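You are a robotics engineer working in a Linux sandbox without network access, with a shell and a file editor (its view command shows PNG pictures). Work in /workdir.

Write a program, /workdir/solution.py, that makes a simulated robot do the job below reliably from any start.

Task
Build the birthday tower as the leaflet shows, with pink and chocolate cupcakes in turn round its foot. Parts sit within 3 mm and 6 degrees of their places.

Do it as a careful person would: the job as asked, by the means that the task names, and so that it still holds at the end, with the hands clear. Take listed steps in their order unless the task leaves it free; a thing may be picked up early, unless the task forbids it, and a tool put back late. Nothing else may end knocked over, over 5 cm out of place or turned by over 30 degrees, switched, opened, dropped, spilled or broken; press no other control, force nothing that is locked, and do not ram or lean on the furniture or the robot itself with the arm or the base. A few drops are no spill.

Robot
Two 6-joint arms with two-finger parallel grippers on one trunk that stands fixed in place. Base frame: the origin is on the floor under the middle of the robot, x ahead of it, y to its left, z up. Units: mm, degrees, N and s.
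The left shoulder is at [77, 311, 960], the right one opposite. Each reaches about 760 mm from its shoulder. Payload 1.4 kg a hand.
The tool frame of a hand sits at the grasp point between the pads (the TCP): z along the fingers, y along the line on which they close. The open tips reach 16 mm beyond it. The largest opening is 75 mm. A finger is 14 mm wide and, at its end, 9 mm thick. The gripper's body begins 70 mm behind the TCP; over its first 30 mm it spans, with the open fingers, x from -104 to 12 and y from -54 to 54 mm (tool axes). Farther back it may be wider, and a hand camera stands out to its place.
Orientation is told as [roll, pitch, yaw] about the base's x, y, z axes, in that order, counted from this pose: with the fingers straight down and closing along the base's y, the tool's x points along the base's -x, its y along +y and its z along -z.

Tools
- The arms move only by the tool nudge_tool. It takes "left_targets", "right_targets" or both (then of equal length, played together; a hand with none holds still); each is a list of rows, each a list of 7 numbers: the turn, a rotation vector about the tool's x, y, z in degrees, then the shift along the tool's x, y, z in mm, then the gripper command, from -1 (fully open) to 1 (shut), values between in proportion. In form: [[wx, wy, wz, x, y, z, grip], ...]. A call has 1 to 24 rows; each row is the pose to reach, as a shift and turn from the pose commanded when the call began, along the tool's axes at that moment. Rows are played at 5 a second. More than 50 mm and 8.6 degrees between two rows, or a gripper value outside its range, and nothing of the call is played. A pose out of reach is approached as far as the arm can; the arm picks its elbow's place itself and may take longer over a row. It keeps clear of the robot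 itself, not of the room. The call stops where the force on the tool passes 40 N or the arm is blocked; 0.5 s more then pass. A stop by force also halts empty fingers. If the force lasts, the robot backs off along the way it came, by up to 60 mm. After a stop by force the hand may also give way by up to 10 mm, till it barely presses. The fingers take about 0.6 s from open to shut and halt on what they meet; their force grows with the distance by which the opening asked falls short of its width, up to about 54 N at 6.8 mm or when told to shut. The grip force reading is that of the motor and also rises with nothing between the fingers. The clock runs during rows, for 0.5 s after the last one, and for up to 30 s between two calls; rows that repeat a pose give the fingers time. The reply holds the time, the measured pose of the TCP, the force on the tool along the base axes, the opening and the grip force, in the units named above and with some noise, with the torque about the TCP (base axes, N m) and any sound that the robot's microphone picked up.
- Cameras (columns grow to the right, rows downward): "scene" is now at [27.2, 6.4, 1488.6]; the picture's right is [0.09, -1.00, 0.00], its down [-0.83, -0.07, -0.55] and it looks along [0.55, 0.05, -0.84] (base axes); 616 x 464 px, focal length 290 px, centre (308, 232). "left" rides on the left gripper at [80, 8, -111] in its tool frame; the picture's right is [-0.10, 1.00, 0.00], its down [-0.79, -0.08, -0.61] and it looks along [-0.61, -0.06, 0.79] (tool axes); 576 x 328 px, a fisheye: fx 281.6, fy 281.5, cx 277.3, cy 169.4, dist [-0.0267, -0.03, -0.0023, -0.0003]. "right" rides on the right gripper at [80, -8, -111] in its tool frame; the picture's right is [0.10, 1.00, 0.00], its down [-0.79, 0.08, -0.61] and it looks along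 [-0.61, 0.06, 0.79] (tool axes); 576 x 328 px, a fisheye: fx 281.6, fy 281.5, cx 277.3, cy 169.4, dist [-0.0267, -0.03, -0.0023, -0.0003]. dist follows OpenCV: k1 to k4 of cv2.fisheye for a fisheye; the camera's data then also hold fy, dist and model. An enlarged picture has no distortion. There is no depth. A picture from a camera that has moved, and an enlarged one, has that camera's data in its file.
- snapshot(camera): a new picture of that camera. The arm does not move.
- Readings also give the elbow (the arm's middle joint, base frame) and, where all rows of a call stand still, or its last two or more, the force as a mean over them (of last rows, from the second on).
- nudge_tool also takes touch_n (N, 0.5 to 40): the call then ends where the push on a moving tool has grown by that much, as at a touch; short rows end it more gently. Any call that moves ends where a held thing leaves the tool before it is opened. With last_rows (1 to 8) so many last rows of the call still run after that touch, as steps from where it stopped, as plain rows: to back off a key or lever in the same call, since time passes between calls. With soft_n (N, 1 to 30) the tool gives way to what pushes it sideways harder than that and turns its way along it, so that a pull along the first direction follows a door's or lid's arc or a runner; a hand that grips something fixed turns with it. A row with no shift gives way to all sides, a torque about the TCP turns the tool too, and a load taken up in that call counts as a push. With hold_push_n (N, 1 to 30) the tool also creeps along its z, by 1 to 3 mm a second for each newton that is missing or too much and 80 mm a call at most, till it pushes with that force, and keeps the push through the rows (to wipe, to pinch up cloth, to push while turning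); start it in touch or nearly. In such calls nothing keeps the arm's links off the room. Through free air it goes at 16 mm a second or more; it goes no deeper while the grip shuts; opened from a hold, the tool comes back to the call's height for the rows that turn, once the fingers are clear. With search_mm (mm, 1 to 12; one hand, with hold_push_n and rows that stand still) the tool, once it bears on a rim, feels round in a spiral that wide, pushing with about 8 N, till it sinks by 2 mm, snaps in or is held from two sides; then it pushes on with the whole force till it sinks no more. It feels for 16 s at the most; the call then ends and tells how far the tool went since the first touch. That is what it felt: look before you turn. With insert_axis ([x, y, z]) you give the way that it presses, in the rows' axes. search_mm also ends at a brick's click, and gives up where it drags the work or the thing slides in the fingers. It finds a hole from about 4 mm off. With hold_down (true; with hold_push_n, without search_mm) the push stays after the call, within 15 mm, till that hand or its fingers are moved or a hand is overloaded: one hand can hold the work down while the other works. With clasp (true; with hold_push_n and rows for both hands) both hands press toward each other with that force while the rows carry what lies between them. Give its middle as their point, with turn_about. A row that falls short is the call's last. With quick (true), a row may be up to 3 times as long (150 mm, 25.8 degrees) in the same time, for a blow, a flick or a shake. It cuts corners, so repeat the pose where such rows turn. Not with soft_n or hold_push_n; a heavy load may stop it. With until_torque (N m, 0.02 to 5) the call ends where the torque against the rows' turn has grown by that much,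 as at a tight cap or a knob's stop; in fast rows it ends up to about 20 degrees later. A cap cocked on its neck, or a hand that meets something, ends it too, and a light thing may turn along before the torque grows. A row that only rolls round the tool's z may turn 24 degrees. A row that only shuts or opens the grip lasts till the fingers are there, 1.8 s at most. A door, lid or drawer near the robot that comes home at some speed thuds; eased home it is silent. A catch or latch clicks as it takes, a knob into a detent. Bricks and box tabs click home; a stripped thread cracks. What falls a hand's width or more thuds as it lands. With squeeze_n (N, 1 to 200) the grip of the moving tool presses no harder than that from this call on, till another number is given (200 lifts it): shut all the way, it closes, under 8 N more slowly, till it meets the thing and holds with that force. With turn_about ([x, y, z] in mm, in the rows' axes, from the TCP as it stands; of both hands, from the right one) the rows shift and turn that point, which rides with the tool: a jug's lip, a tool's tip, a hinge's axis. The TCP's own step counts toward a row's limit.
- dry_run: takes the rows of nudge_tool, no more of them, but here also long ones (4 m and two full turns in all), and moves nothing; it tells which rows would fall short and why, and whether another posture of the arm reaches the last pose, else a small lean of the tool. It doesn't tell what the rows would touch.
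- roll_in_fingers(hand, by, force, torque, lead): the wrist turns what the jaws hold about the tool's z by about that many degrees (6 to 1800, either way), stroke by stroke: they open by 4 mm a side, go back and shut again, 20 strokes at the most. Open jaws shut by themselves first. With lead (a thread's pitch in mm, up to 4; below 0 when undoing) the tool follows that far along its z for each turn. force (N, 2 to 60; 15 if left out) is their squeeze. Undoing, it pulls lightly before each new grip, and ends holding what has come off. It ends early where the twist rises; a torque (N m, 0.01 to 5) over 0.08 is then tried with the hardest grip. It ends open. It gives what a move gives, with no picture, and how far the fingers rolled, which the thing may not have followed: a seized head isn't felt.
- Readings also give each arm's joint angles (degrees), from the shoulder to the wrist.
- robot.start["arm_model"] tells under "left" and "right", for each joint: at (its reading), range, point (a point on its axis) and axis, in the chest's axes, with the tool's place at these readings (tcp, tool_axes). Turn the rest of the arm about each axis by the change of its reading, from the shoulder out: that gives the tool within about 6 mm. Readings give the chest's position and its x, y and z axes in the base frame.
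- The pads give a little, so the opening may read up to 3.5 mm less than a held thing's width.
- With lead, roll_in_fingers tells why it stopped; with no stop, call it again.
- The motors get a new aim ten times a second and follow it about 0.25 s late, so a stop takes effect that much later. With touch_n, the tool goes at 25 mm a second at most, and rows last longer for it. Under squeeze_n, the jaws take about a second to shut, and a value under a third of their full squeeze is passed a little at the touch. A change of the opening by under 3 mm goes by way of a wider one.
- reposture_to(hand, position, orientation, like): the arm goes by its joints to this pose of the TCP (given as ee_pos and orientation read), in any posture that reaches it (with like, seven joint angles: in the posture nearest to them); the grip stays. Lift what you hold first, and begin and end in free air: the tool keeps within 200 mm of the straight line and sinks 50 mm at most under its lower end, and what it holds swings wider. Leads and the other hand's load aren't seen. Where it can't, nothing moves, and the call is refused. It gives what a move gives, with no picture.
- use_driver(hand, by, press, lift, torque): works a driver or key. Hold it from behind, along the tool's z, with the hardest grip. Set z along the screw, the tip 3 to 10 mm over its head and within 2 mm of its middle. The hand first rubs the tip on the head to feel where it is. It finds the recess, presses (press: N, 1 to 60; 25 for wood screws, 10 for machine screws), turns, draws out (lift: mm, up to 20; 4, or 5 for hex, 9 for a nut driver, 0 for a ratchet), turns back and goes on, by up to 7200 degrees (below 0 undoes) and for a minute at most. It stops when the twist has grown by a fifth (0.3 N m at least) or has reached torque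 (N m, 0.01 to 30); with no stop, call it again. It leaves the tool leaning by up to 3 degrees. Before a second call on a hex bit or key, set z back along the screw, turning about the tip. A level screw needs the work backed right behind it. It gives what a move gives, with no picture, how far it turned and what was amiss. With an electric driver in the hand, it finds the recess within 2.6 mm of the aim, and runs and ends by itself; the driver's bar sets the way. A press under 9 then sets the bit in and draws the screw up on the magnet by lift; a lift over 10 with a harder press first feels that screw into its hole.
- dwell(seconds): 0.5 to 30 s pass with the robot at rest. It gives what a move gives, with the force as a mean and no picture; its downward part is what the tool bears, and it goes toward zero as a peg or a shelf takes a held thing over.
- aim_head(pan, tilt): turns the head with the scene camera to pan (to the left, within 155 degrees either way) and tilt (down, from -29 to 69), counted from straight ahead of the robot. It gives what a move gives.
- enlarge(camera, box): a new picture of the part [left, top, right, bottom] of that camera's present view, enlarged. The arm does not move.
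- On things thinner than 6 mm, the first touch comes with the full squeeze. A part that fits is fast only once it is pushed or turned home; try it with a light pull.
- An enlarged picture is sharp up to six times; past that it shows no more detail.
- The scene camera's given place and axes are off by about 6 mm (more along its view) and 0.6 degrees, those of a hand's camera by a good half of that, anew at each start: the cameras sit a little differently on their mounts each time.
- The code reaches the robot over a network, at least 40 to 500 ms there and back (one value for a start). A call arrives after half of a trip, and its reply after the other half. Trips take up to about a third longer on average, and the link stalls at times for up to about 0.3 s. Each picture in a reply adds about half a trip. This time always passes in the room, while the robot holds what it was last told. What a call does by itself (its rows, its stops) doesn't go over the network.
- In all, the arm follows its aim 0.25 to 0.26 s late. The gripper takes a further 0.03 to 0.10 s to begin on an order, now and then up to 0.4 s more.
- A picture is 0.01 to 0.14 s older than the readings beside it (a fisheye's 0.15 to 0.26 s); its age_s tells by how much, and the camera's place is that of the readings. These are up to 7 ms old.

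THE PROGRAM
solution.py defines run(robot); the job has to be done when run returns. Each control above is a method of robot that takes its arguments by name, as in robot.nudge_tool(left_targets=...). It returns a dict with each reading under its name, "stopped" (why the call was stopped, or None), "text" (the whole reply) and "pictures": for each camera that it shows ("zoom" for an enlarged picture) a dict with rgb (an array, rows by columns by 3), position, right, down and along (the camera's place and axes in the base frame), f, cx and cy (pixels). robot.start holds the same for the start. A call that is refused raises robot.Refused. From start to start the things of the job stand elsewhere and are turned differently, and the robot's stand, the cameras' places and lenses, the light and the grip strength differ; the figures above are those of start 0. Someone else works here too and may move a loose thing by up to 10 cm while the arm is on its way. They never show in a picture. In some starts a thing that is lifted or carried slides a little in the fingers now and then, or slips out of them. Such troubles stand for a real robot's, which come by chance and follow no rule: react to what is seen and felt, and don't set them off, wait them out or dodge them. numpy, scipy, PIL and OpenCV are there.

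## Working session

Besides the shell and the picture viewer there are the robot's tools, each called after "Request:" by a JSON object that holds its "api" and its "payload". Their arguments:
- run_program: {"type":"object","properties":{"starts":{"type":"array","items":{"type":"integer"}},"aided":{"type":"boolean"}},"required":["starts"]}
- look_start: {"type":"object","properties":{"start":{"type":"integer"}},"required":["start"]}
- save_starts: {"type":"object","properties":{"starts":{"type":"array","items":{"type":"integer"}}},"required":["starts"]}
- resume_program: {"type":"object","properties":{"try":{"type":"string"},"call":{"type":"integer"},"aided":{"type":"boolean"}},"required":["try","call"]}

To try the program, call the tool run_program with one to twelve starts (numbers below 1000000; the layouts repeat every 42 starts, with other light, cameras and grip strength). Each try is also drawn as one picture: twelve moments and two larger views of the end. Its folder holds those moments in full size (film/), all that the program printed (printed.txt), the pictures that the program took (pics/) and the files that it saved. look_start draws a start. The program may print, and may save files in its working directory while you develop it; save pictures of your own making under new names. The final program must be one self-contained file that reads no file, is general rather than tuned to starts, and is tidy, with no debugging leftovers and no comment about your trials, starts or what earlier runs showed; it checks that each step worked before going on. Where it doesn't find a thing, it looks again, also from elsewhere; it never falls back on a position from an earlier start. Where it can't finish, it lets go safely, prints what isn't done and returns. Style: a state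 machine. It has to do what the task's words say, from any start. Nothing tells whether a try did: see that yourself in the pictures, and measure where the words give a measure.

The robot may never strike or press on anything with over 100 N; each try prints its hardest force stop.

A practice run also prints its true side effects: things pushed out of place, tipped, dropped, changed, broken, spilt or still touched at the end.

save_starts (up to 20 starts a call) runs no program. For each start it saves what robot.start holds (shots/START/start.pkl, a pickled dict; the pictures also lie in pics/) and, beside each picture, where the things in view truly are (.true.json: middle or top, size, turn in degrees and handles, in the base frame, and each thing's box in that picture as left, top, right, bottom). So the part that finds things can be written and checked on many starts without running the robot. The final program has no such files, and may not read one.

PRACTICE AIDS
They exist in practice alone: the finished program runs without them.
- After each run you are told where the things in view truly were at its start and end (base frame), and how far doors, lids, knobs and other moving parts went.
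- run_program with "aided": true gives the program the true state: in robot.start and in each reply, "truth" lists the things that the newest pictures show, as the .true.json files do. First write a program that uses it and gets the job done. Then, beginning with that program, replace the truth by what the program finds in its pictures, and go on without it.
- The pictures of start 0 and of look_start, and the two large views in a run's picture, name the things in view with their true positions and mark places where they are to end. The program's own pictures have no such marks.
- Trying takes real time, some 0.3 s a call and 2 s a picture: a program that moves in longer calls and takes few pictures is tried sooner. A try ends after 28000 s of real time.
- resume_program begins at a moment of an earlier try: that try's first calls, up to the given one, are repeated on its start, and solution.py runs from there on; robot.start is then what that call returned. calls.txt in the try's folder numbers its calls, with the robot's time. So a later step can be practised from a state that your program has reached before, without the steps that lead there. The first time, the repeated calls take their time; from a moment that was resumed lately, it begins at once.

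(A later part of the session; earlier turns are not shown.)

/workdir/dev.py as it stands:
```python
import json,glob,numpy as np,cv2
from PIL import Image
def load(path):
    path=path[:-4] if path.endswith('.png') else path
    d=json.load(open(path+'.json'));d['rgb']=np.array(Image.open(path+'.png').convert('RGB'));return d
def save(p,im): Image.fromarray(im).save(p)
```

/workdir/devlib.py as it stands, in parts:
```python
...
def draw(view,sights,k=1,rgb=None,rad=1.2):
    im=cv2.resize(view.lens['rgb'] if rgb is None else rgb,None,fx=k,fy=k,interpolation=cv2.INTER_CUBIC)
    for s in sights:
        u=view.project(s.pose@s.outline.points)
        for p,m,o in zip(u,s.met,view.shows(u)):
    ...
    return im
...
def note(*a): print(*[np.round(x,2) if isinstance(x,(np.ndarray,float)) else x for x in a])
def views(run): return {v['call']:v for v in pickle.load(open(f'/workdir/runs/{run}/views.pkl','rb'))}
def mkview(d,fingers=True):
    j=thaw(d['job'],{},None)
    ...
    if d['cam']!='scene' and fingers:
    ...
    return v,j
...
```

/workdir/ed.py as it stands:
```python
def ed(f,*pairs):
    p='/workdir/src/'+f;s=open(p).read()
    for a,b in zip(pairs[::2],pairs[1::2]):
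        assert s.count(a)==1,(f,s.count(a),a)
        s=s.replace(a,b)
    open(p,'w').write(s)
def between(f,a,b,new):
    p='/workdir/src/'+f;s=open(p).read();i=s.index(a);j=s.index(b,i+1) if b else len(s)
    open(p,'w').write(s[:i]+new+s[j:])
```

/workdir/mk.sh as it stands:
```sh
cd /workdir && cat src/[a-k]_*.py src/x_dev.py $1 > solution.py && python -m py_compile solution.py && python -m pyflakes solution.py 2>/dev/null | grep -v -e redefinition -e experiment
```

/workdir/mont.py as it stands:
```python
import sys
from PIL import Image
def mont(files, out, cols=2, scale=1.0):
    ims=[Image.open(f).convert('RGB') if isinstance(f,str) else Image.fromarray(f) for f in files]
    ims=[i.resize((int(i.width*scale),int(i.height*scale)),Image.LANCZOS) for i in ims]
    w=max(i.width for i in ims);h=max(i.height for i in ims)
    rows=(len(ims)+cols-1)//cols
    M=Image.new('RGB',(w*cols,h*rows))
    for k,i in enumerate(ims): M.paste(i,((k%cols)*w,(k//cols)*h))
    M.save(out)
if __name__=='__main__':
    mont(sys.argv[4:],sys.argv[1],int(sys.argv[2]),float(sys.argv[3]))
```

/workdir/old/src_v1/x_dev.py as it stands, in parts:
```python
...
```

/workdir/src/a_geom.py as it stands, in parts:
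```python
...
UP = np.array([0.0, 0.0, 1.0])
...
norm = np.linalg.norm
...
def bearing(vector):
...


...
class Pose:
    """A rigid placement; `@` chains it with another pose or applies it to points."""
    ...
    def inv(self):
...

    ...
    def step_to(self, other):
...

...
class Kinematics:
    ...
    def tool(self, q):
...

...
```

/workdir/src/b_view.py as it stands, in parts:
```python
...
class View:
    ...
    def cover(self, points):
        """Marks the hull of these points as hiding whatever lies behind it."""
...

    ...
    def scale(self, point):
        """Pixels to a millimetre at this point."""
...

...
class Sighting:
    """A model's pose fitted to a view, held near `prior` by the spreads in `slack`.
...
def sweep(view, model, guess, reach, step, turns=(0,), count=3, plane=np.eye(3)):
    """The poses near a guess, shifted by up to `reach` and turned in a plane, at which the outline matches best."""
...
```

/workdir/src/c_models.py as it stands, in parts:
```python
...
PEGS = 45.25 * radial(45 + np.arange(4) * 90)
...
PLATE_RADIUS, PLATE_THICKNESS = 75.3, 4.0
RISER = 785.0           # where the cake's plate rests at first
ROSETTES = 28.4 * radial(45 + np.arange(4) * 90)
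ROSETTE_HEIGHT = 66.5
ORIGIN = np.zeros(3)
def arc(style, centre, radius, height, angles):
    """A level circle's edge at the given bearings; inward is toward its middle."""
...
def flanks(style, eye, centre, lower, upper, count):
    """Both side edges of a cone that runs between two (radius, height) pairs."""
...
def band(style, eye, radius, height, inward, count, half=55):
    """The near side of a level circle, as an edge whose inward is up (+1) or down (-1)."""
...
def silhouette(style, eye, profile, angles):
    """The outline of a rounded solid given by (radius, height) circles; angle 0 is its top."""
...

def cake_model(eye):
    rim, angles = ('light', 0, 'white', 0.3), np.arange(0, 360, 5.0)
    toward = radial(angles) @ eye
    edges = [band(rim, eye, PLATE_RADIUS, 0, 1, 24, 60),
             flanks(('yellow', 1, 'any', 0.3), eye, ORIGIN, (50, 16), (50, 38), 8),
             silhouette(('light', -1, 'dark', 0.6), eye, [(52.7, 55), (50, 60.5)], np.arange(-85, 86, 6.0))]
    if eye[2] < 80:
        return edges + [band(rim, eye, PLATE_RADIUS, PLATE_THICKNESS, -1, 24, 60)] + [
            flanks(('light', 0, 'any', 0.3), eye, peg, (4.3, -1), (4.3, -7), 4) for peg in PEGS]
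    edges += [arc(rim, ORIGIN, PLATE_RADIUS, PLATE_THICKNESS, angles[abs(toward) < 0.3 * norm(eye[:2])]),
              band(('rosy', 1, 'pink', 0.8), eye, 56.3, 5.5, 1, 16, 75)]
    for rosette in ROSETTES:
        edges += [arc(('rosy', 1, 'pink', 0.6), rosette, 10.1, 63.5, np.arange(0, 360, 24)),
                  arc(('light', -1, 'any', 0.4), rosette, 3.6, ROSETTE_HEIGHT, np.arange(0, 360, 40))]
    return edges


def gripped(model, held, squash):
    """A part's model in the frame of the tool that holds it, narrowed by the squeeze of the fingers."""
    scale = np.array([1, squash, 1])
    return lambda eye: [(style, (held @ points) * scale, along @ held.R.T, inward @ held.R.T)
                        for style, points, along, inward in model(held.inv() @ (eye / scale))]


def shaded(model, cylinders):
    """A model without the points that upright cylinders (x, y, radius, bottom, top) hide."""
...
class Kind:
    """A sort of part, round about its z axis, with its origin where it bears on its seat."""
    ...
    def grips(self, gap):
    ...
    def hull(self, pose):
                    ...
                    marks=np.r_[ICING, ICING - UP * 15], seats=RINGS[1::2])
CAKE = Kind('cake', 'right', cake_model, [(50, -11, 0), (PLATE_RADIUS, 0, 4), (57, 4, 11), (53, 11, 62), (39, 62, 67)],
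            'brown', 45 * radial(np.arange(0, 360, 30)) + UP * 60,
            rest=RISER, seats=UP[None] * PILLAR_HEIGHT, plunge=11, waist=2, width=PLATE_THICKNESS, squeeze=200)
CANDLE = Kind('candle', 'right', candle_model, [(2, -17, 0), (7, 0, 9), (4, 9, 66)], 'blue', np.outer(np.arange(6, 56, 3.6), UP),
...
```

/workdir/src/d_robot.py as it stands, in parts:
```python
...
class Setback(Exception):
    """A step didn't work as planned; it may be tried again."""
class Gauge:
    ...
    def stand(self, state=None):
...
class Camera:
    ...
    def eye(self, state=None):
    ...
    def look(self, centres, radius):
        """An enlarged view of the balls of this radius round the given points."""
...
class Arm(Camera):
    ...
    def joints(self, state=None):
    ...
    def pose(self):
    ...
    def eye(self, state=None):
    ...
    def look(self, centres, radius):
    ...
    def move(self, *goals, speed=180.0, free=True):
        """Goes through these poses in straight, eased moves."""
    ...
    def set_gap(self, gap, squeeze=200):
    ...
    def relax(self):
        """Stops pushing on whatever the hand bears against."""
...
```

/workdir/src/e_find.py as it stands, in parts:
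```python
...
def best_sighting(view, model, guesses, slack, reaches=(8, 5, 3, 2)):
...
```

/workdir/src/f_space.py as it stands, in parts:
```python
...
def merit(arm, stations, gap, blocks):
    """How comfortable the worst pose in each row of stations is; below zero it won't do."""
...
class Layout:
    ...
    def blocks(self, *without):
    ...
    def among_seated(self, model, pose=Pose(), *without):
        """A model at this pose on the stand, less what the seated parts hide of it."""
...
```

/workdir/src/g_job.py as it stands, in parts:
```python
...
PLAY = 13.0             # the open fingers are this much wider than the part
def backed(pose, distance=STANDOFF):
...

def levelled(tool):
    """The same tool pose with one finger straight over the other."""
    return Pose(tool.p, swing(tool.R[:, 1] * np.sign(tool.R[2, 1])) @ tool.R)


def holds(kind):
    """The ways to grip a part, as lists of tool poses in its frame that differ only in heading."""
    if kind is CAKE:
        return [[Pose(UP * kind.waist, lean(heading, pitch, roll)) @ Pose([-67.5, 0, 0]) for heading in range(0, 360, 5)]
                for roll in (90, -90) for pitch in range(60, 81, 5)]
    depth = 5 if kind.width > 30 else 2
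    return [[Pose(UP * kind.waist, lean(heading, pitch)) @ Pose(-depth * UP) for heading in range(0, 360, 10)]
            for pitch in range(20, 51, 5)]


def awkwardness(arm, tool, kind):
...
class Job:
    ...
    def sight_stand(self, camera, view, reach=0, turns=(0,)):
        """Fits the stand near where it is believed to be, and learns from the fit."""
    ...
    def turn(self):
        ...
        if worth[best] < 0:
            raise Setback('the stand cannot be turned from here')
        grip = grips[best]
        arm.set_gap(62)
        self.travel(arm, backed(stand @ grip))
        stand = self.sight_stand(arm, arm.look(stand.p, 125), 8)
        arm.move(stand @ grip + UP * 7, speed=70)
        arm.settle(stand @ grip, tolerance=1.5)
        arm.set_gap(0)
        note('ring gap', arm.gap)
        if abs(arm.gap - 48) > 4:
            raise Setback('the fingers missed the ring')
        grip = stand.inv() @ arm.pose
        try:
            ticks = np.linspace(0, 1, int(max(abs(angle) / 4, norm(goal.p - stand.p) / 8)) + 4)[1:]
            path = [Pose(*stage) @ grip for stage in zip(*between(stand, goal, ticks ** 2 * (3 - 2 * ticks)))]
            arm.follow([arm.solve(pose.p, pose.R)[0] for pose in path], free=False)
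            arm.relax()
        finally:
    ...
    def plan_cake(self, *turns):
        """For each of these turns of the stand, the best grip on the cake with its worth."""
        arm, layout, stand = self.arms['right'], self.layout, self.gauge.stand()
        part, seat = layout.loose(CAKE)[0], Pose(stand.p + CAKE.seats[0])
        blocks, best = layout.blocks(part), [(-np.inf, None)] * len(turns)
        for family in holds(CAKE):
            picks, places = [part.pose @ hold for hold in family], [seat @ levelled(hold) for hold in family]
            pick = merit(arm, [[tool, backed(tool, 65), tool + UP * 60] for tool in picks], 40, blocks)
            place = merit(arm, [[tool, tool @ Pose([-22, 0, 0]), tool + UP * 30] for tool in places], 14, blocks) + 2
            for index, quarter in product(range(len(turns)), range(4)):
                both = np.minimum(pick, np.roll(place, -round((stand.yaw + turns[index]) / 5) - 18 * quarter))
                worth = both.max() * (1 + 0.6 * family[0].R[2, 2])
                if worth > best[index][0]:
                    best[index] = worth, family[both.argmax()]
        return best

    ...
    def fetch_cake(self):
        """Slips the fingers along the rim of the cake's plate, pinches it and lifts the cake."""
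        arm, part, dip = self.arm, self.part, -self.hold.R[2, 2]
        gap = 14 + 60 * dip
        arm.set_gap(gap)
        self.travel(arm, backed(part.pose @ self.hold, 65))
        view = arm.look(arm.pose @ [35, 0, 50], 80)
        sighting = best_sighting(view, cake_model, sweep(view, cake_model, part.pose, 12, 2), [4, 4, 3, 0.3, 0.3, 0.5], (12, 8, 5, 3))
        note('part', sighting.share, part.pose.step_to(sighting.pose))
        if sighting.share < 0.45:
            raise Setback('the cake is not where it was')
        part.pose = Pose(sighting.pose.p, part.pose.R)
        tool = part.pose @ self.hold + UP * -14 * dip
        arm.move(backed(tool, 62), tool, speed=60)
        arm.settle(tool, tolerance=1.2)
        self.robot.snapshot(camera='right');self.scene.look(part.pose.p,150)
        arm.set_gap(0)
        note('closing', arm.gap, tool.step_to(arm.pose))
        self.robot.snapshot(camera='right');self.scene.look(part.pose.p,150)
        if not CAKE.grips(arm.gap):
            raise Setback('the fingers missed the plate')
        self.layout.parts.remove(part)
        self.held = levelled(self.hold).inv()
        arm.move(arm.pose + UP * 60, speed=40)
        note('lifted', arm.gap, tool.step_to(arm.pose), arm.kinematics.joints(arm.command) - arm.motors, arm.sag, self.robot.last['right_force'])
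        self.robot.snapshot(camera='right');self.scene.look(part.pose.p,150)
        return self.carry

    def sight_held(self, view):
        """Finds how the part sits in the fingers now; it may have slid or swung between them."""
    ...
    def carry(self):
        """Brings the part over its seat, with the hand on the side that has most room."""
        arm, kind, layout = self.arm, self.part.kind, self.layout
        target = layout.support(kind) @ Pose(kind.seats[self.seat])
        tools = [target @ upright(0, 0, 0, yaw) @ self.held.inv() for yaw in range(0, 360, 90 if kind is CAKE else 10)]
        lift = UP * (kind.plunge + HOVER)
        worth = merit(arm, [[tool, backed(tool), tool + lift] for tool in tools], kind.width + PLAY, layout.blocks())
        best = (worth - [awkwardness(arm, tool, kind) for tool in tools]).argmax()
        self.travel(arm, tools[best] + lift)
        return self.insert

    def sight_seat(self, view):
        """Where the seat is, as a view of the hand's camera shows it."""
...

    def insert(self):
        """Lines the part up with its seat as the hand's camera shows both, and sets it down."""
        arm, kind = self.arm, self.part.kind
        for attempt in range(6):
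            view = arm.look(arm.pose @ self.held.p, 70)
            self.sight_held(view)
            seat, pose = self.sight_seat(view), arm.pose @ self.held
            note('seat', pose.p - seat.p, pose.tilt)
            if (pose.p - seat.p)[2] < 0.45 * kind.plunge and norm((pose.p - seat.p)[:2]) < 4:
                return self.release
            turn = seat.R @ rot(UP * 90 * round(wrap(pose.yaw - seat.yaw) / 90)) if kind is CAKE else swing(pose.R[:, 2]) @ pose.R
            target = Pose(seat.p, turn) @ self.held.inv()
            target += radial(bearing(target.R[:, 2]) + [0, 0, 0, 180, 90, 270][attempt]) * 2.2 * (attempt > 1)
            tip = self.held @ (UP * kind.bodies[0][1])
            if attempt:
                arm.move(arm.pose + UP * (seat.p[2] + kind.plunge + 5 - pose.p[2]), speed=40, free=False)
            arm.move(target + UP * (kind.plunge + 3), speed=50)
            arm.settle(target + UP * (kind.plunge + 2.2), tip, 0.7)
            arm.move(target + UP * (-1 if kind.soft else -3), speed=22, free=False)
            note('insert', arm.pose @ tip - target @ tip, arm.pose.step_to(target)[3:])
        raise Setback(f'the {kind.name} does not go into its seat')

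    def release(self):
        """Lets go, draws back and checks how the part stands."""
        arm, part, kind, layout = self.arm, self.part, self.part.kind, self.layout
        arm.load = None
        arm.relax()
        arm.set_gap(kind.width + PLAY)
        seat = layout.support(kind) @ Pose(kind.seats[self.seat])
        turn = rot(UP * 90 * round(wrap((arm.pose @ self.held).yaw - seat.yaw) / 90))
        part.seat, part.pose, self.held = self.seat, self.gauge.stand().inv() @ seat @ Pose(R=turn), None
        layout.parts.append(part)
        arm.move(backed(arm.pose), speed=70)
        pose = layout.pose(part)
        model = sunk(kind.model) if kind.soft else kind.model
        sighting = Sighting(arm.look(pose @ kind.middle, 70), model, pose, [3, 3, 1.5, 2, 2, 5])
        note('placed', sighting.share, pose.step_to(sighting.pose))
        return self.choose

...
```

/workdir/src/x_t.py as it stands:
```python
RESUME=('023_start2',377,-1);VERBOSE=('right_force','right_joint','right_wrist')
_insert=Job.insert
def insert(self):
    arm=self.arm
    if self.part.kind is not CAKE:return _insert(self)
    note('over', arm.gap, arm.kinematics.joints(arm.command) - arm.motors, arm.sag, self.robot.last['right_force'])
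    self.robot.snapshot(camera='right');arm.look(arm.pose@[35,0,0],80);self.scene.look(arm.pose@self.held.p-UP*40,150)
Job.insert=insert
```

Request:
{"api": "resume_program", "payload": {"try": "023_start2", "call": 377}}

```text
start 2: the program ran to its end; ended at 654 s after 16 calls; force stops 0; side effects: tw cake is still touched; picture: runs/025_start2/film.png
truly, at the start (base frame, mm): blue tower stand middle [477.0, 53.0, 759.0], turned -81.0 degrees; pink cupcake middle [386.0, 426.0, 769.0], turned -89.0 degrees; chocolate cupcake middle [359.0, 305.0, 769.0], turned -14.0 degrees; pink cupcake middle [453.0, 322.0, 769.0], turned 91.0 degrees; chocolate cupcake middle [457.0, 400.0, 769.0], turned 138.0 degrees; pink cupcake middle [532.0, 397.0, 769.0], turned -175.0 degrees; chocolate cupcake middle [526.0, 294.0, 769.0], turned -136.0 degrees; pink cupcake middle [608.0, 393.0, 769.0], turned -81.0 degrees; chocolate cupcake middle [605.0, 315.0, 769.0], turned -34.0 degrees; gold pillar middle [404.0, -154.0, 809.0], turned -85.0 degrees; striped candle middle [354.0, -158.0, 786.0], turned -85.0 degrees; gold pillar middle [408.0, -202.0, 809.0], turned -85.0 degrees; striped candle middle [358.0, -206.0, 786.0], turned -85.0 degrees; gold pillar middle [412.0, -250.0, 809.0], turned -85.0 degrees; striped candle middle [362.0, -254.0, 786.0], turned -85.0 degrees; gold pillar middle [416.0, -298.0, 809.0], turned -85.0 degrees
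truly, at the end (base frame, mm): blue tower stand middle [458.0, 40.0, 759.0], turned -119.0 degrees; pink cupcake middle [504.0, 126.0, 787.0], turned -106.0 degrees; chocolate cupcake middle [486.0, -55.0, 787.0], turned 103.0 degrees; pink cupcake middle [373.0, 87.0, 787.0], turned -64.0 degrees; chocolate cupcake middle [552.0, 68.0, 787.0], turned -25.0 degrees; pink cupcake middle [545.0, -7.0, 787.0], turned -48.0 degrees; chocolate cupcake middle [430.0, 136.0, 787.0], turned 168.0 degrees; pink cupcake middle [412.0, -47.0, 787.0], turned 21.0 degrees; chocolate cupcake middle [363.0, 15.0, 787.0], turned -31.0 degrees; gold pillar middle [414.0, 27.0, 809.0], turned -112.0 degrees; striped candle middle [353.0, -158.0, 786.0], turned -85.0 degrees; gold pillar middle [445.0, 83.0, 809.0], turned -144.0 degrees; striped candle middle [357.0, -206.0, 786.0], turned -85.0 degrees; gold pillar middle [471.0, -4.0, 809.0], turned -154.0 degrees; striped candle middle [361.0, -254.0, 786.0], turned -85.0 degrees; gold pillar middle [501.0, 53.0, 809.0], turned -151.0 degrees
```

```bash
cd /workdir; cat runs/025_start2/notes.txt | tail -52 | cut -c1-250
```

```text
377 0 STATE fetch_cake
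378 635 right_force: [0.4, 0.0, -0.7] right_wrist_torque: [0.0, 0.02, -0.01] right_joint angles: [-53.2, 2.6, 0.0, 92.1, 70.5, 87.9, -8.0]
379 640 right_force: [-0.4, -0.4, 2.2] right_wrist_torque: [-0.03, 0.05, 0.05] right_joint angles: [2.3, 38.1, 0.0, 148.8, -74.5, 100.4, 91.6]
380 640 part 0.54 [-2.78  0.11  2.35 -0.01  0.03 -0.03]
381 642 right_force: [-0.8, -0.3, 0.6] right_wrist_torque: [0.02, -0.09, -0.04] right_joint angles: [0.8, 49.4, 0.0, 133.5, -70.8, 99.4, 91.1]
381 642   settle 0 [-0.43 -0.06  0.02] [-0.43 -0.06  0.02] [-0.08  0.31  0.22]
384 644 right_force: [1.7, 0.3, 1.0] right_wrist_torque: [0.05, -0.14, -0.09] right_joint angles: [0.4, 49.2, 0.0, 132.7, -73.0, 99.3, 91.5]
384 644 closing 4.6 [ 9.27 -3.01 12.45  0.32 -3.24 -0.56]
387 648 right_force: [1.4, -0.3, -5.9] right_wrist_torque: [-0.22, 0.04, 0.04] right_joint angles: [0.4, 36.4, 0.0, 136.4, -55.7, 99.8, 89.9]
387 648 lifted 4.6 [-10.42  -4.07  31.76  -1.13   4.9   -0.34] [ 0.07 -2.45 -0.42 -4.6  -0.5   1.63] [ 0.04 -0.89 -0.52 -2.49 -0.   -0.02] [1.4, -0.3, -5.9]
389 648 STATE carry
390 654 right_force: [-2.1, -0.7, -3.0] right_wrist_torque: [-0.06, -0.29, -0.01] right_joint angles: [20.0, 63.1, 0.0, 93.4, -71.1, 35.5, 86.0]
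390 654 STATE insert
390 654 over 4.6 [ 0.2  -0.57 -1.35 -1.69  0.27  2.89] [ 0.   -1.09 -0.62 -1.84 -0.09  1.27] [-2.1, -0.7, -3.0]
393 654 real 82.84 cpu 1.87
```

```bash
cd /workdir; python - <<'E'
import glob,cv2,numpy as np
from mont import mont
f=sorted(glob.glob('runs/025_start2/pics/*.png'))[-7:]
print(f);mont(f[:4]+f[5:],'tmp/a.png',3,0.9)
E
```

```text
['runs/025_start2/pics/432_right.png', 'runs/025_start2/pics/433_zoom.png', 'runs/025_start2/pics/435_right.png', 'runs/025_start2/pics/436_zoom.png', 'runs/025_start2/pics/438_right.png', 'runs/025_start2/pics/439_zoom.png', 'runs/025_start2/pics/440_zoom.png']
```

View /workdir/tmp/a.png

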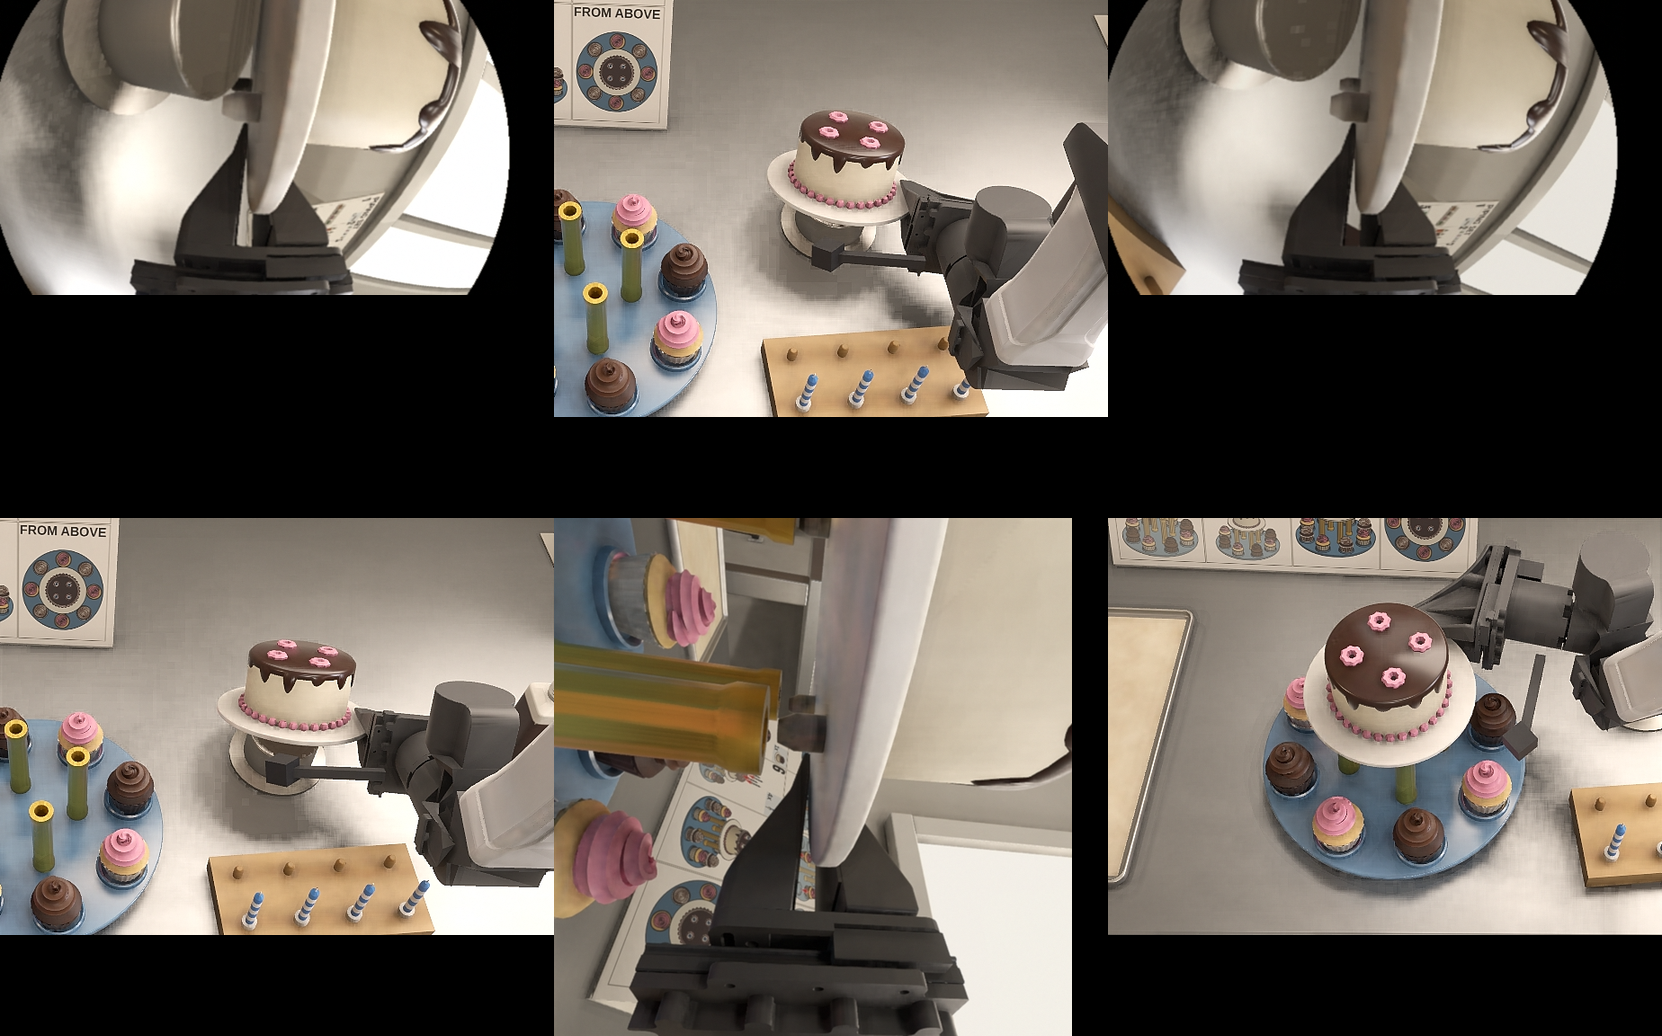

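```bash
cd /workdir; export OMP_NUM_THREADS=1; cat fitm.py | head -60; cat > t1.py <<'E'
from devlib import *
V=views('025_start2');print(list(V));ims=[]
v,j=mkview(V[380]);p=j.part.pose
S=Sighting(v,cake_model,p,[4,4,3,.3,.3,.5],(12,8,5,3));print(S.share,p.step_to(S.pose));ims.append(draw(v,[S]))
v,j=mkview(V[392]);arm=j.arms['right'];p=arm.pose@j.held
S=Sighting(v,cake_model,p,[4,4,3,3,3,3],(16,12,8,5,3));print(S.share,p.step_to(S.pose));ims.append(draw(v,[S]))
v,j=mkview(V[393])
for zs in (.05,30):
    S=best_sighting(v,cake_model,sweep(v,cake_model,p,16,2,range(-12,13,3)),[14,14,zs,3,3,9],(12,8,5,3,2));print(S.share,p.step_to(S.pose),S.pose.p,S.pose.yaw)
v.cover(CAKE.hull(S.pose));T=Sighting(v,j.layout.among_seated(stand_model),j.gauge.stand(),[30,30,30,6,6,10]);print(T.share,j.gauge.stand().step_to(T.pose),T.pose.p,T.pose.yaw)
v.covered[:]=0
ims.append(draw(v,[S,T],2)[100:700,250:900])
mont(ims,'tmp/a.png',3)
E
python t1.py
```

```text
from devlib import *
print([t for t in pickle.load(open('runs/017_start2/truth.pkl','rb')) if 'cup' in t['name']][:2])
def fit(data,mk,G,slack,reaches=(6,5,4,3,3,2,2,2)):
    keys=list(G);P=[d[1] for d in data];C=np.diag(np.array(slack,float)**2)
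    for w in reaches:
        H=np.eye(len(keys))*.5;b=np.zeros(len(keys));sh=[]
        for i,(v,P0,wrap_) in enumerate(data):
            s=Sighting(v,wrap_(mk(G)),P[i],C,(w,w),P0);P[i]=s.pose;sh.append(s.share);o=Outline(v,wrap_(mk(G)),s.pose);f,st=o.trace(w+2);u=o.pixels
            r=((f-u)*o.normals).sum(1);W=st*(.7/o.stray)/(1+(r/np.maximum(o.stray*1.5,w*.5))**2)**2;eye=s.pose.inv()@v.pose.p
            pr=lambda X:((v.project(X)-u)*o.normals).sum(1)/1e-3
            JG=np.array([pr(s.pose@np.concatenate([e[1] for e in wrap_(mk({**G,k:G[k]+1e-3}))(eye)])) for k in keys]).T
            JP=np.array([pr(s.pose.moved(d*1e-3)@o.points) for d in np.eye(6)]).T
            r=r+JP@P0.step_to(s.pose);A=JP.T*W;K=np.diag(W)-A.T@np.linalg.inv(A@JP+np.linalg.inv(C))@A
            H+=JG.T@K@JG;b+=JG.T@K@r
        for k,x in zip(keys,np.linalg.solve(H,b)):G[k]+=x
    print({k:round(float(x),2) for k,x in G.items()},np.round(sh,2));print(*[d[1].step_to(p)[:3] for d,p in zip(data,P)])
def wr(G,style,eye,count):return [flanks(style, eye, ORIGIN, (G['r0'], 1), (G['r1'], 21.5), count), band(style, eye, G['rb'], 0, 1, 2 * count)]
pink=lambda G:lambda eye:wr(G,('blue', 0, 'any', 0.6), eye, 4) + [band(('blue', -1, 'warm', 0.35), eye, G['r'], G['z'], 1, 26, 95),silhouette(('rosy', 1, 'pink', 1.3), eye, [(G['a'], G['za']), (G['b'], G['zb']), (G['c'], G['zc'])], np.arange(0, 360, 13.0))]
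choc=lambda G:lambda eye:wr(G,('light', -1, 'dark', 0.45), eye, 6) + [band(('light', 1, 'dark', 0.5), eye, G['r'], G['z'], 1, 8),silhouette(('light', -1, 'dark', 1.0), eye, [(G['d'], 23.5), (G['a'], G['za']), (G['b'], G['zb']), (G['c'], G['zc'])],np.arange(-100, 101, 8.0))]
if __name__=='__main__':
  V=views('018_start2');D={PINK:[],CHOCOLATE:[]}
  for c,d in V.items():
    if d['cam']!='left' or c<134:continue
    v,j=mkview(d)
    if c in(182,197,234,265,291,322):continue
    if j.held:v.cover(j.part.kind.hull(j.arm.pose@j.held))
    for p in j.layout.parts:
        if p.kind in D and not(j.held and p is j.part):
            P=j.layout.pose(p)
            if norm(P.p-v.pose.p)>260 or not v.shows(v.project(p.kind.hull(P))).mean()>.95:continue
            w=sunk if p.seat is not None else (lambda m:m)
            S=best_sighting(v,w(p.kind.model),sweep(v,w(p.kind.model),P,5,1.5),[3,3,3,.2,.2,.2])
            if S.share>.7:
                ray=v.pose.p-S.pose.p;D[p.kind].append((v,S.pose+ray*(P.p[2]-S.pose.p[2])/ray[2],w))
  fit(D[PINK],pink,dict(r0=18.1,r1=23.2,rb=17.9,r=23.2,z=23.4,a=18.4,za=33,b=16,zb=41.6,c=9.3,zc=48.8),[3,3,.7,.1,.1,.1])
  fit(D[CHOCOLATE],choc,dict(r0=18.1,r1=23.2,rb=17.9,r=23.2,z=23.4,d=23.2,a=21.6,za=29,b=16,zb=41.6,c=9.3,zc=48.8),[3,3,.7,.1,.1,.1])
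[380, 383, 386, 389, 392, 393]
0.5405405405405406 [-2.78  0.11  2.35 -0.01  0.03 -0.03]
0.6585365853658537 [-0.14 -1.09 -2.08 -2.15 -2.45 -1.94]
0.6717948717948717 [ 0.62 -1.77 -0.    0.01 -1.   -2.21] [455.43  36.39 872.88] 148.12461015056192
0.7538461538461538 [ 2.83 -1.27 -5.41  0.18  0.3  -1.99] [457.63  36.89 867.48] 148.37167931230613
0.9197080291970803 [-1.73 -1.36  1.2  -0.01  0.26 -0.3 ] [453.75  36.42 763.2 ] -29.75115634906975
```

View /workdir/tmp/a.png

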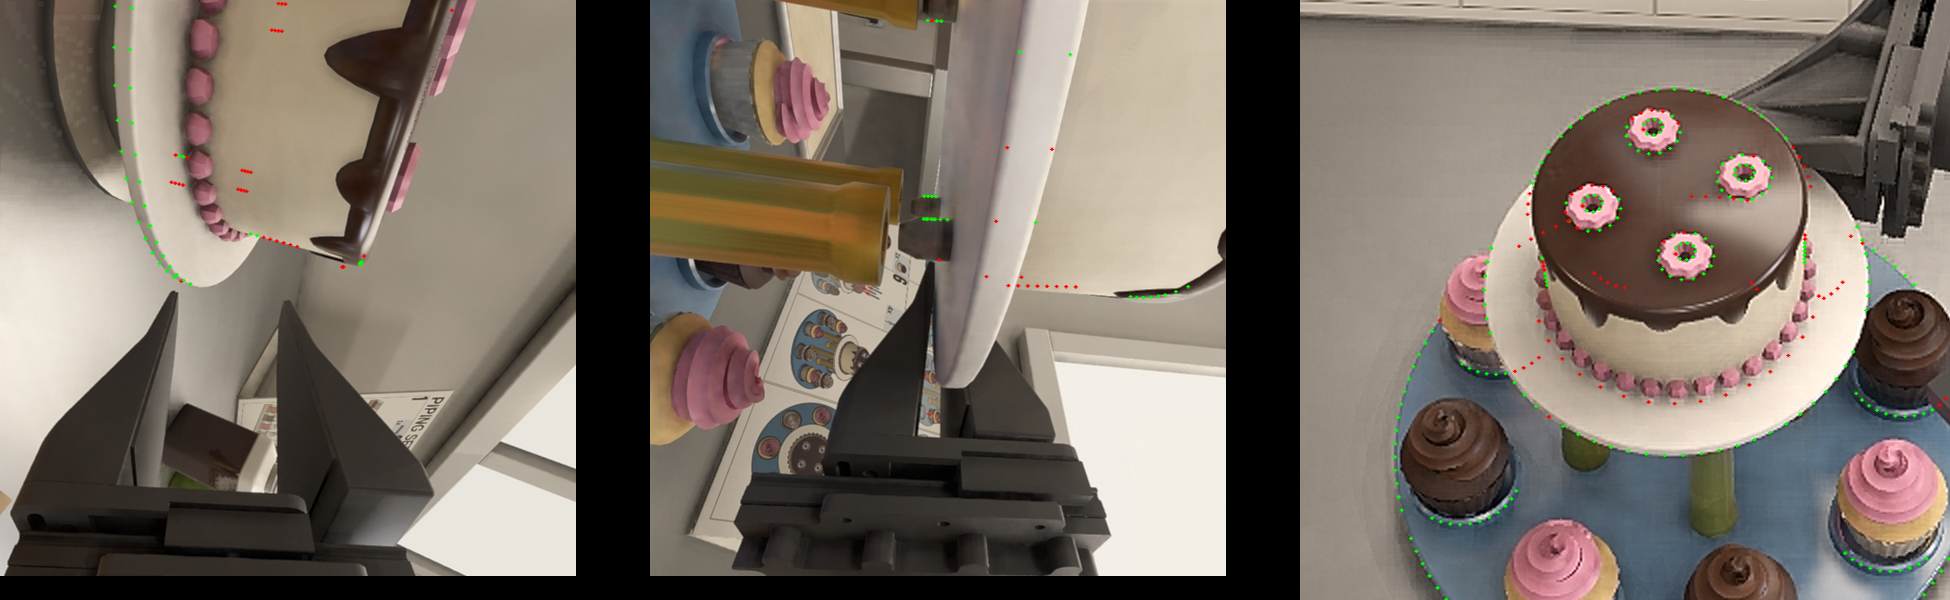

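```bash
cd /workdir; export OMP_NUM_THREADS=1; cat > t2.py <<'E'
from ed import *
between('c_models.py','def cake_model(eye):','def gripped','''def cake_model(eye):
    rim, half = ('light', 0, 'any', 0.2), np.degrees(np.arccos(PLATE_RADIUS / norm(eye[:2]).clip(80)))
    far = bearing(eye) + np.linspace(half, 360 - half, 50)
    edges = [band(rim, eye, PLATE_RADIUS, 0, 1, 50, half),
             flanks(('yellow', 1, 'any', 0.3), eye, ORIGIN, (50, 20), (50, 40), 8)]
    if eye[2] < 0:
        edges += [flanks(('light', -1, 'any', 0.3), eye, peg, (4.3, -1), (4.3, -6), 4) for peg in PEGS]
        edges += [arc(rim, ORIGIN, PLATE_RADIUS, 0, far)]
    else:
        edges += shaded(lambda _: [arc(rim, ORIGIN, PLATE_RADIUS, PLATE_THICKNESS, far)], [0, 0, 56, 5, 62])(eye)
        edges += [band(('rosy', 1, 'pink', 0.8), eye, 56.3, 5.5, 1, 16, 0.9 * half)]
    if eye[2] < 90:
        return edges + [band(rim, eye, PLATE_RADIUS, PLATE_THICKNESS, -1, 50, half),
                        flanks(('light', -1, 'dark', 0.4), eye, ORIGIN, (52.7, 53), (52.5, 58), 4)]
    edges += [silhouette(('light', -1, 'dark', 0.4), eye, [(52.7, 55), (50, 60.5)], np.arange(-85, 86, 6.0))]
    for rosette in ROSETTES:
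        edges += [arc(('rosy', 1, 'pink', 0.6), rosette, 10.1, 63.5, np.arange(0, 360, 24)),
                  arc(('light', -1, 'any', 0.3), rosette, 3.6, ROSETTE_HEIGHT, np.arange(0, 360, 30))]
    return edges


''')
ed('g_job.py','''        self.robot.snapshot(camera='right');self.scene.look(part.pose.p,150)
        arm.set_gap(0)
        note('closing', arm.gap, tool.step_to(arm.pose))
        self.robot.snapshot(camera='right');self.scene.look(part.pose.p,150)
''','''        arm.set_gap(0)
        note('closing', arm.gap, tool.step_to(arm.pose))
''','''        arm.move(arm.pose + UP * 60, speed=40)
        note('lifted', arm.gap, tool.step_to(arm.pose), arm.kinematics.joints(arm.command) - arm.motors, arm.sag, self.robot.last['right_force'])
        self.robot.snapshot(camera='right');self.scene.look(part.pose.p,150)
''','''        arm.load = CAKE_WEIGHT, self.held @ CAKE.middle
        arm.move(tool + UP * 60, speed=30)
        note('lifted', arm.gap, tool.step_to(arm.pose), arm.sag)
''',
'''    def insert(self):''','''    def sight_cake(self):
        """Finds the carried cake over the stand: its height from the side, its place from above."""
        arm, slack = self.arm, [30, 30, 30, 6, 6, 10]
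        if not CAKE.grips(arm.gap):
            raise Setback('the cake slipped out')
        pose, view = arm.pose @ self.held, arm.look(self.gauge.stand().p, 125)
        side = Sighting(arm.look(arm.pose @ [35, 0, 0], 80), cake_model, pose, [3, 3, 3, 2, 2, 2], (20, 14, 10, 7, 5))
        view.cover(CAKE.hull(side.pose))
        offset = self.sight_stand(arm, view).inv() @ side.pose
        note('side', side.share, pose.step_to(side.pose))
        view = self.scene.look(self.gauge.stand().p + UP * 60, 150)
        view.cover(CAKE.hull(side.pose))
        stand = self.sight_stand(self.scene, view)
        view.covered[:] = 0
        guesses = sweep(view, cake_model, stand @ offset, 20, 2, range(-15, 16, 3))
        above = best_sighting(view, cake_model, guesses, [9, 9, 0.05, 1, 1, 9])
        note('above', above.share, (stand @ offset).step_to(above.pose))
        if min(side.share, above.share) < 0.4:
            raise Setback('the cake is not to be seen in the fingers')
        self.held = arm.pose.inv() @ self.gauge.stand() @ stand.inv() @ above.pose
        return self.gauge.stand() @ Pose(CAKE.seats[0])

    def insert(self):''',
'''            view = arm.look(arm.pose @ self.held.p, 70)
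            self.sight_held(view)
            seat, pose = self.sight_seat(view), arm.pose @ self.held
''','''            if kind is CAKE:
                seat = self.sight_cake()
            else:
                view = arm.look(arm.pose @ self.held.p, 70)
                self.sight_held(view)
                seat = self.sight_seat(view)
            pose = arm.pose @ self.held
''',
'''        arm.load = None
        arm.relax()
''','''        if arm.load:
            arm.load, arm.sag = None, np.zeros(6)
        arm.relax()
''',
'''        arm.move(backed(arm.pose), speed=70)
        pose = layout.pose(part)
''','''        arm.move(withdrawn(arm.pose, kind), speed=50)
        pose = layout.pose(part)
''',
"sighting = Sighting(arm.look(pose @ kind.middle, 70), model","camera = self.scene if kind is CAKE else arm\n        sighting = Sighting(camera.look(pose @ kind.middle, max(70, 1.5 * kind.radius)), model",
'''def levelled(tool):''','''def withdrawn(tool, kind):
    """Where the open hand is clear of the part that it has set down."""
    return tool @ Pose([-25, 0, 0]) if kind is CAKE else backed(tool)


def levelled(tool):''',
"[[tool, tool @ Pose([-22, 0, 0]), tool + UP * 30]","[[tool, withdrawn(tool, CAKE), tool + UP * 30]",
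"        worth = merit(arm, [[tool, backed(tool), tool + lift] for tool in tools], kind.width + PLAY, layout.blocks())\n        best","        worth = merit(arm, [[tool, withdrawn(tool, kind), tool + lift] for tool in tools], kind.width + PLAY, layout.blocks())\n        best")
ed('c_models.py',"RISER = 785.0 ","CAKE_WEIGHT = 3.5\nRISER = 785.0 ", "CAKE = Kind('cake', 'right', cake_model, [(50, -11, 0),","CAKE = Kind('cake', 'right', cake_model, [(50, -9, 0),","plunge=11, waist=2","plunge=9, waist=2")
E
python t2.py; cat > t1.py <<'E'
from devlib import *
V=views('025_start2');print(list(V));ims=[]
v,j=mkview(V[380]);p=j.part.pose
S=Sighting(v,cake_model,p,[4,4,3,.3,.3,.5],(12,8,5,3));print(S.share,p.step_to(S.pose));ims.append(draw(v,[S]))
v,j=mkview(V[392]);arm=j.arms['right'];p=arm.pose@j.held
S=Sighting(v,cake_model,p,[3,3,3,2,2,2],(20,14,10,7,5));print(S.share,p.step_to(S.pose),p.inv()@v.pose.p,v.scale(p.p));ims.append(draw(v,[S]))
v,j=mkview(V[393])
for zs in (.05,30):
    S=best_sighting(v,cake_model,sweep(v,cake_model,p,16,2,range(-12,13,3)),[14,14,zs,3,3,9],(12,8,5,3,2));print(S.share,p.step_to(S.pose),S.pose.p,S.pose.yaw)
ims.append(draw(v,[S],2)[100:676,300:876])
mont(ims,'tmp/a.png',3)
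E
python t1.py
```

```text
[380, 383, 386, 389, 392, 393]
0.7272727272727273 [-3.46  0.42  3.15 -0.13 -0.15 -0.  ]
0.6349206349206349 [-1.87 -4.1  -1.2   0.16 -0.36 -2.66] [-14.77 108.27  -7.28] 3.660371416397831
0.6970954356846473 [ 0.57 -1.68 -0.    0.07 -0.96 -2.25] [455.38  36.49 872.88] 148.08233820633393
0.7800829875518672 [ 2.66 -1.34 -5.01  0.13  0.22 -2.09] [457.46  36.83 867.87] 148.2712533373513
```

View /workdir/tmp/a.png

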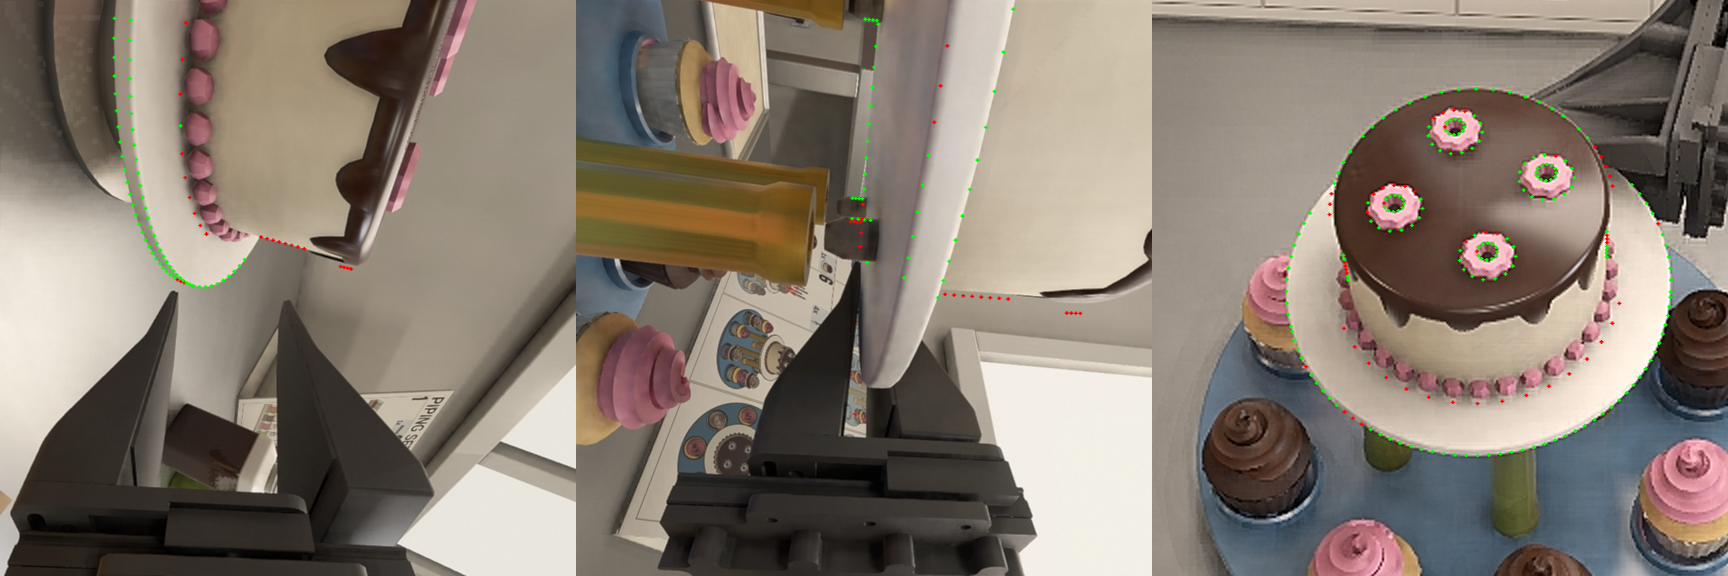

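```bash
cd /workdir; echo "RESUME=('023_start2',377,-1)" > src/x_t.py; sh mk.sh src/x_t.py
```

```text
(no output)
```

Request:
{"api": "resume_program", "payload": {"try": "023_start2", "call": 377}}

```text
start 2: the program ran to its end; ended at 681 s after 29 calls; force stops 0; side effects: none; picture: runs/026_start2/film.png
truly, at the start (base frame, mm): blue tower stand middle [477.0, 53.0, 759.0], turned -81.0 degrees; pink cupcake middle [386.0, 426.0, 769.0], turned -89.0 degrees; chocolate cupcake middle [359.0, 305.0, 769.0], turned -14.0 degrees; pink cupcake middle [453.0, 322.0, 769.0], turned 91.0 degrees; chocolate cupcake middle [457.0, 400.0, 769.0], turned 138.0 degrees; pink cupcake middle [532.0, 397.0, 769.0], turned -175.0 degrees; chocolate cupcake middle [526.0, 294.0, 769.0], turned -136.0 degrees; pink cupcake middle [608.0, 393.0, 769.0], turned -81.0 degrees; chocolate cupcake middle [605.0, 315.0, 769.0], turned -34.0 degrees; gold pillar middle [404.0, -154.0, 809.0], turned -85.0 degrees; striped candle middle [354.0, -158.0, 786.0], turned -85.0 degrees; gold pillar middle [408.0, -202.0, 809.0], turned -85.0 degrees; striped candle middle [358.0, -206.0, 786.0], turned -85.0 degrees; gold pillar middle [412.0, -250.0, 809.0], turned -85.0 degrees; striped candle middle [362.0, -254.0, 786.0], turned -85.0 degrees; gold pillar middle [416.0, -298.0, 809.0], turned -85.0 degrees
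truly, at the end (base frame, mm): blue tower stand middle [458.0, 40.0, 759.0], turned -119.0 degrees; pink cupcake middle [504.0, 126.0, 787.0], turned -106.0 degrees; chocolate cupcake middle [486.0, -55.0, 787.0], turned 103.0 degrees; pink cupcake middle [373.0, 87.0, 787.0], turned -64.0 degrees; chocolate cupcake middle [552.0, 68.0, 787.0], turned -25.0 degrees; pink cupcake middle [545.0, -7.0, 787.0], turned -48.0 degrees; chocolate cupcake middle [430.0, 136.0, 787.0], turned 168.0 degrees; pink cupcake middle [412.0, -47.0, 787.0], turned 21.0 degrees; chocolate cupcake middle [363.0, 15.0, 787.0], turned -31.0 degrees; gold pillar middle [414.0, 27.0, 809.0], turned -112.0 degrees; striped candle middle [353.0, -158.0, 786.0], turned -85.0 degrees; gold pillar middle [445.0, 83.0, 810.0], turned -144.0 degrees; striped candle middle [357.0, -206.0, 786.0], turned -85.0 degrees; gold pillar middle [470.0, -4.0, 809.0], turned -158.0 degrees; striped candle middle [361.0, -254.0, 786.0], turned -85.0 degrees; gold pillar middle [501.0, 52.0, 810.0], turned -154.0 degrees
Setback: the right arm finds no clear way.
```

```bash
cd /workdir; cat runs/026_start2/notes.txt | head -120 | cut -c1-150
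```

```text
377 0 STATE fetch_cake
380 639 part 0.73 [-3.29  0.32  2.98 -0.18 -0.16 -0.  ]
382 644   settle 1 [ 0.6  -0.66  1.84] [0.1  0.28 1.55] [0.02 0.05 0.5 ]
383 645 closing 4.7 [ 8.28 -2.19 12.63  0.33 -3.34 -1.31]
384 648 lifted 4.7 [-19.83  -3.99  23.    -2.2    7.35  -0.18] [ 0.05 -0.93 -0.52 -2.02 -0.67  0.98]
384 648 STATE carry
386 655 STATE insert
388 655 stand right 0.88 [-1.58 -2.41  0.41 -0.51 -0.74 -0.54]
388 655 side 0.56 [-1.99 -2.14 -1.65 -0.38 -0.23 -3.4 ]
389 655 stand scene 0.9 [-1.25 -0.81  0.82 -0.04  0.32 -0.2 ]
389 655 above 0.81 [ 1.72  2.67 -0.01 -0.05 -0.62  0.43]
389 655 seat [-2.37  1.14 10.15] 0.73
397 671   settle 7 [ 1.86 -0.31  1.28] [0.96 0.73 1.58] [ 0.1  -0.44  0.26]
398 673 insert [-0.62  0.04  0.76] [-0.14  0.37 -0.17]
400 673 stand right 0.81 [ 0.73 -0.1  -0.78  0.92 -0.08  1.17]
400 673 side 0.55 [ -5.69  -1.7    0.31  -0.24  -0.57 -10.56]
401 673 stand scene 0.91 [-0.47 -0.09  0.62 -0.11  0.21 -0.09]
401 673 above 0.72 [ 6.46 -0.62 -0.    0.94 -0.55 11.81]
401 673 seat [-0.52 -0.49  1.88] 1.55
401 673 STATE release
405 678 placed 0.76 [ 0.97 -0.06 -1.85  0.06  0.12  0.07]
405 678 STATE choose
405 678 plan candle [ 352.59 -208.14  762.  ] 2 8.0 35.0
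405 678 STATE fetch
406 681 SETBACK the right arm finds no clear way
406 681 real 69.67 cpu 8.1
```

```bash
cd /workdir; export OMP_NUM_THREADS=1; python - <<'E'
from devlib import *
V=views('026_start2')
mont([mkview(V[c])[0].lens['rgb'] for c in (387,388,399,400,401,405)],'tmp/a.png',3,0.9)
E
```

```text
(no output)
```

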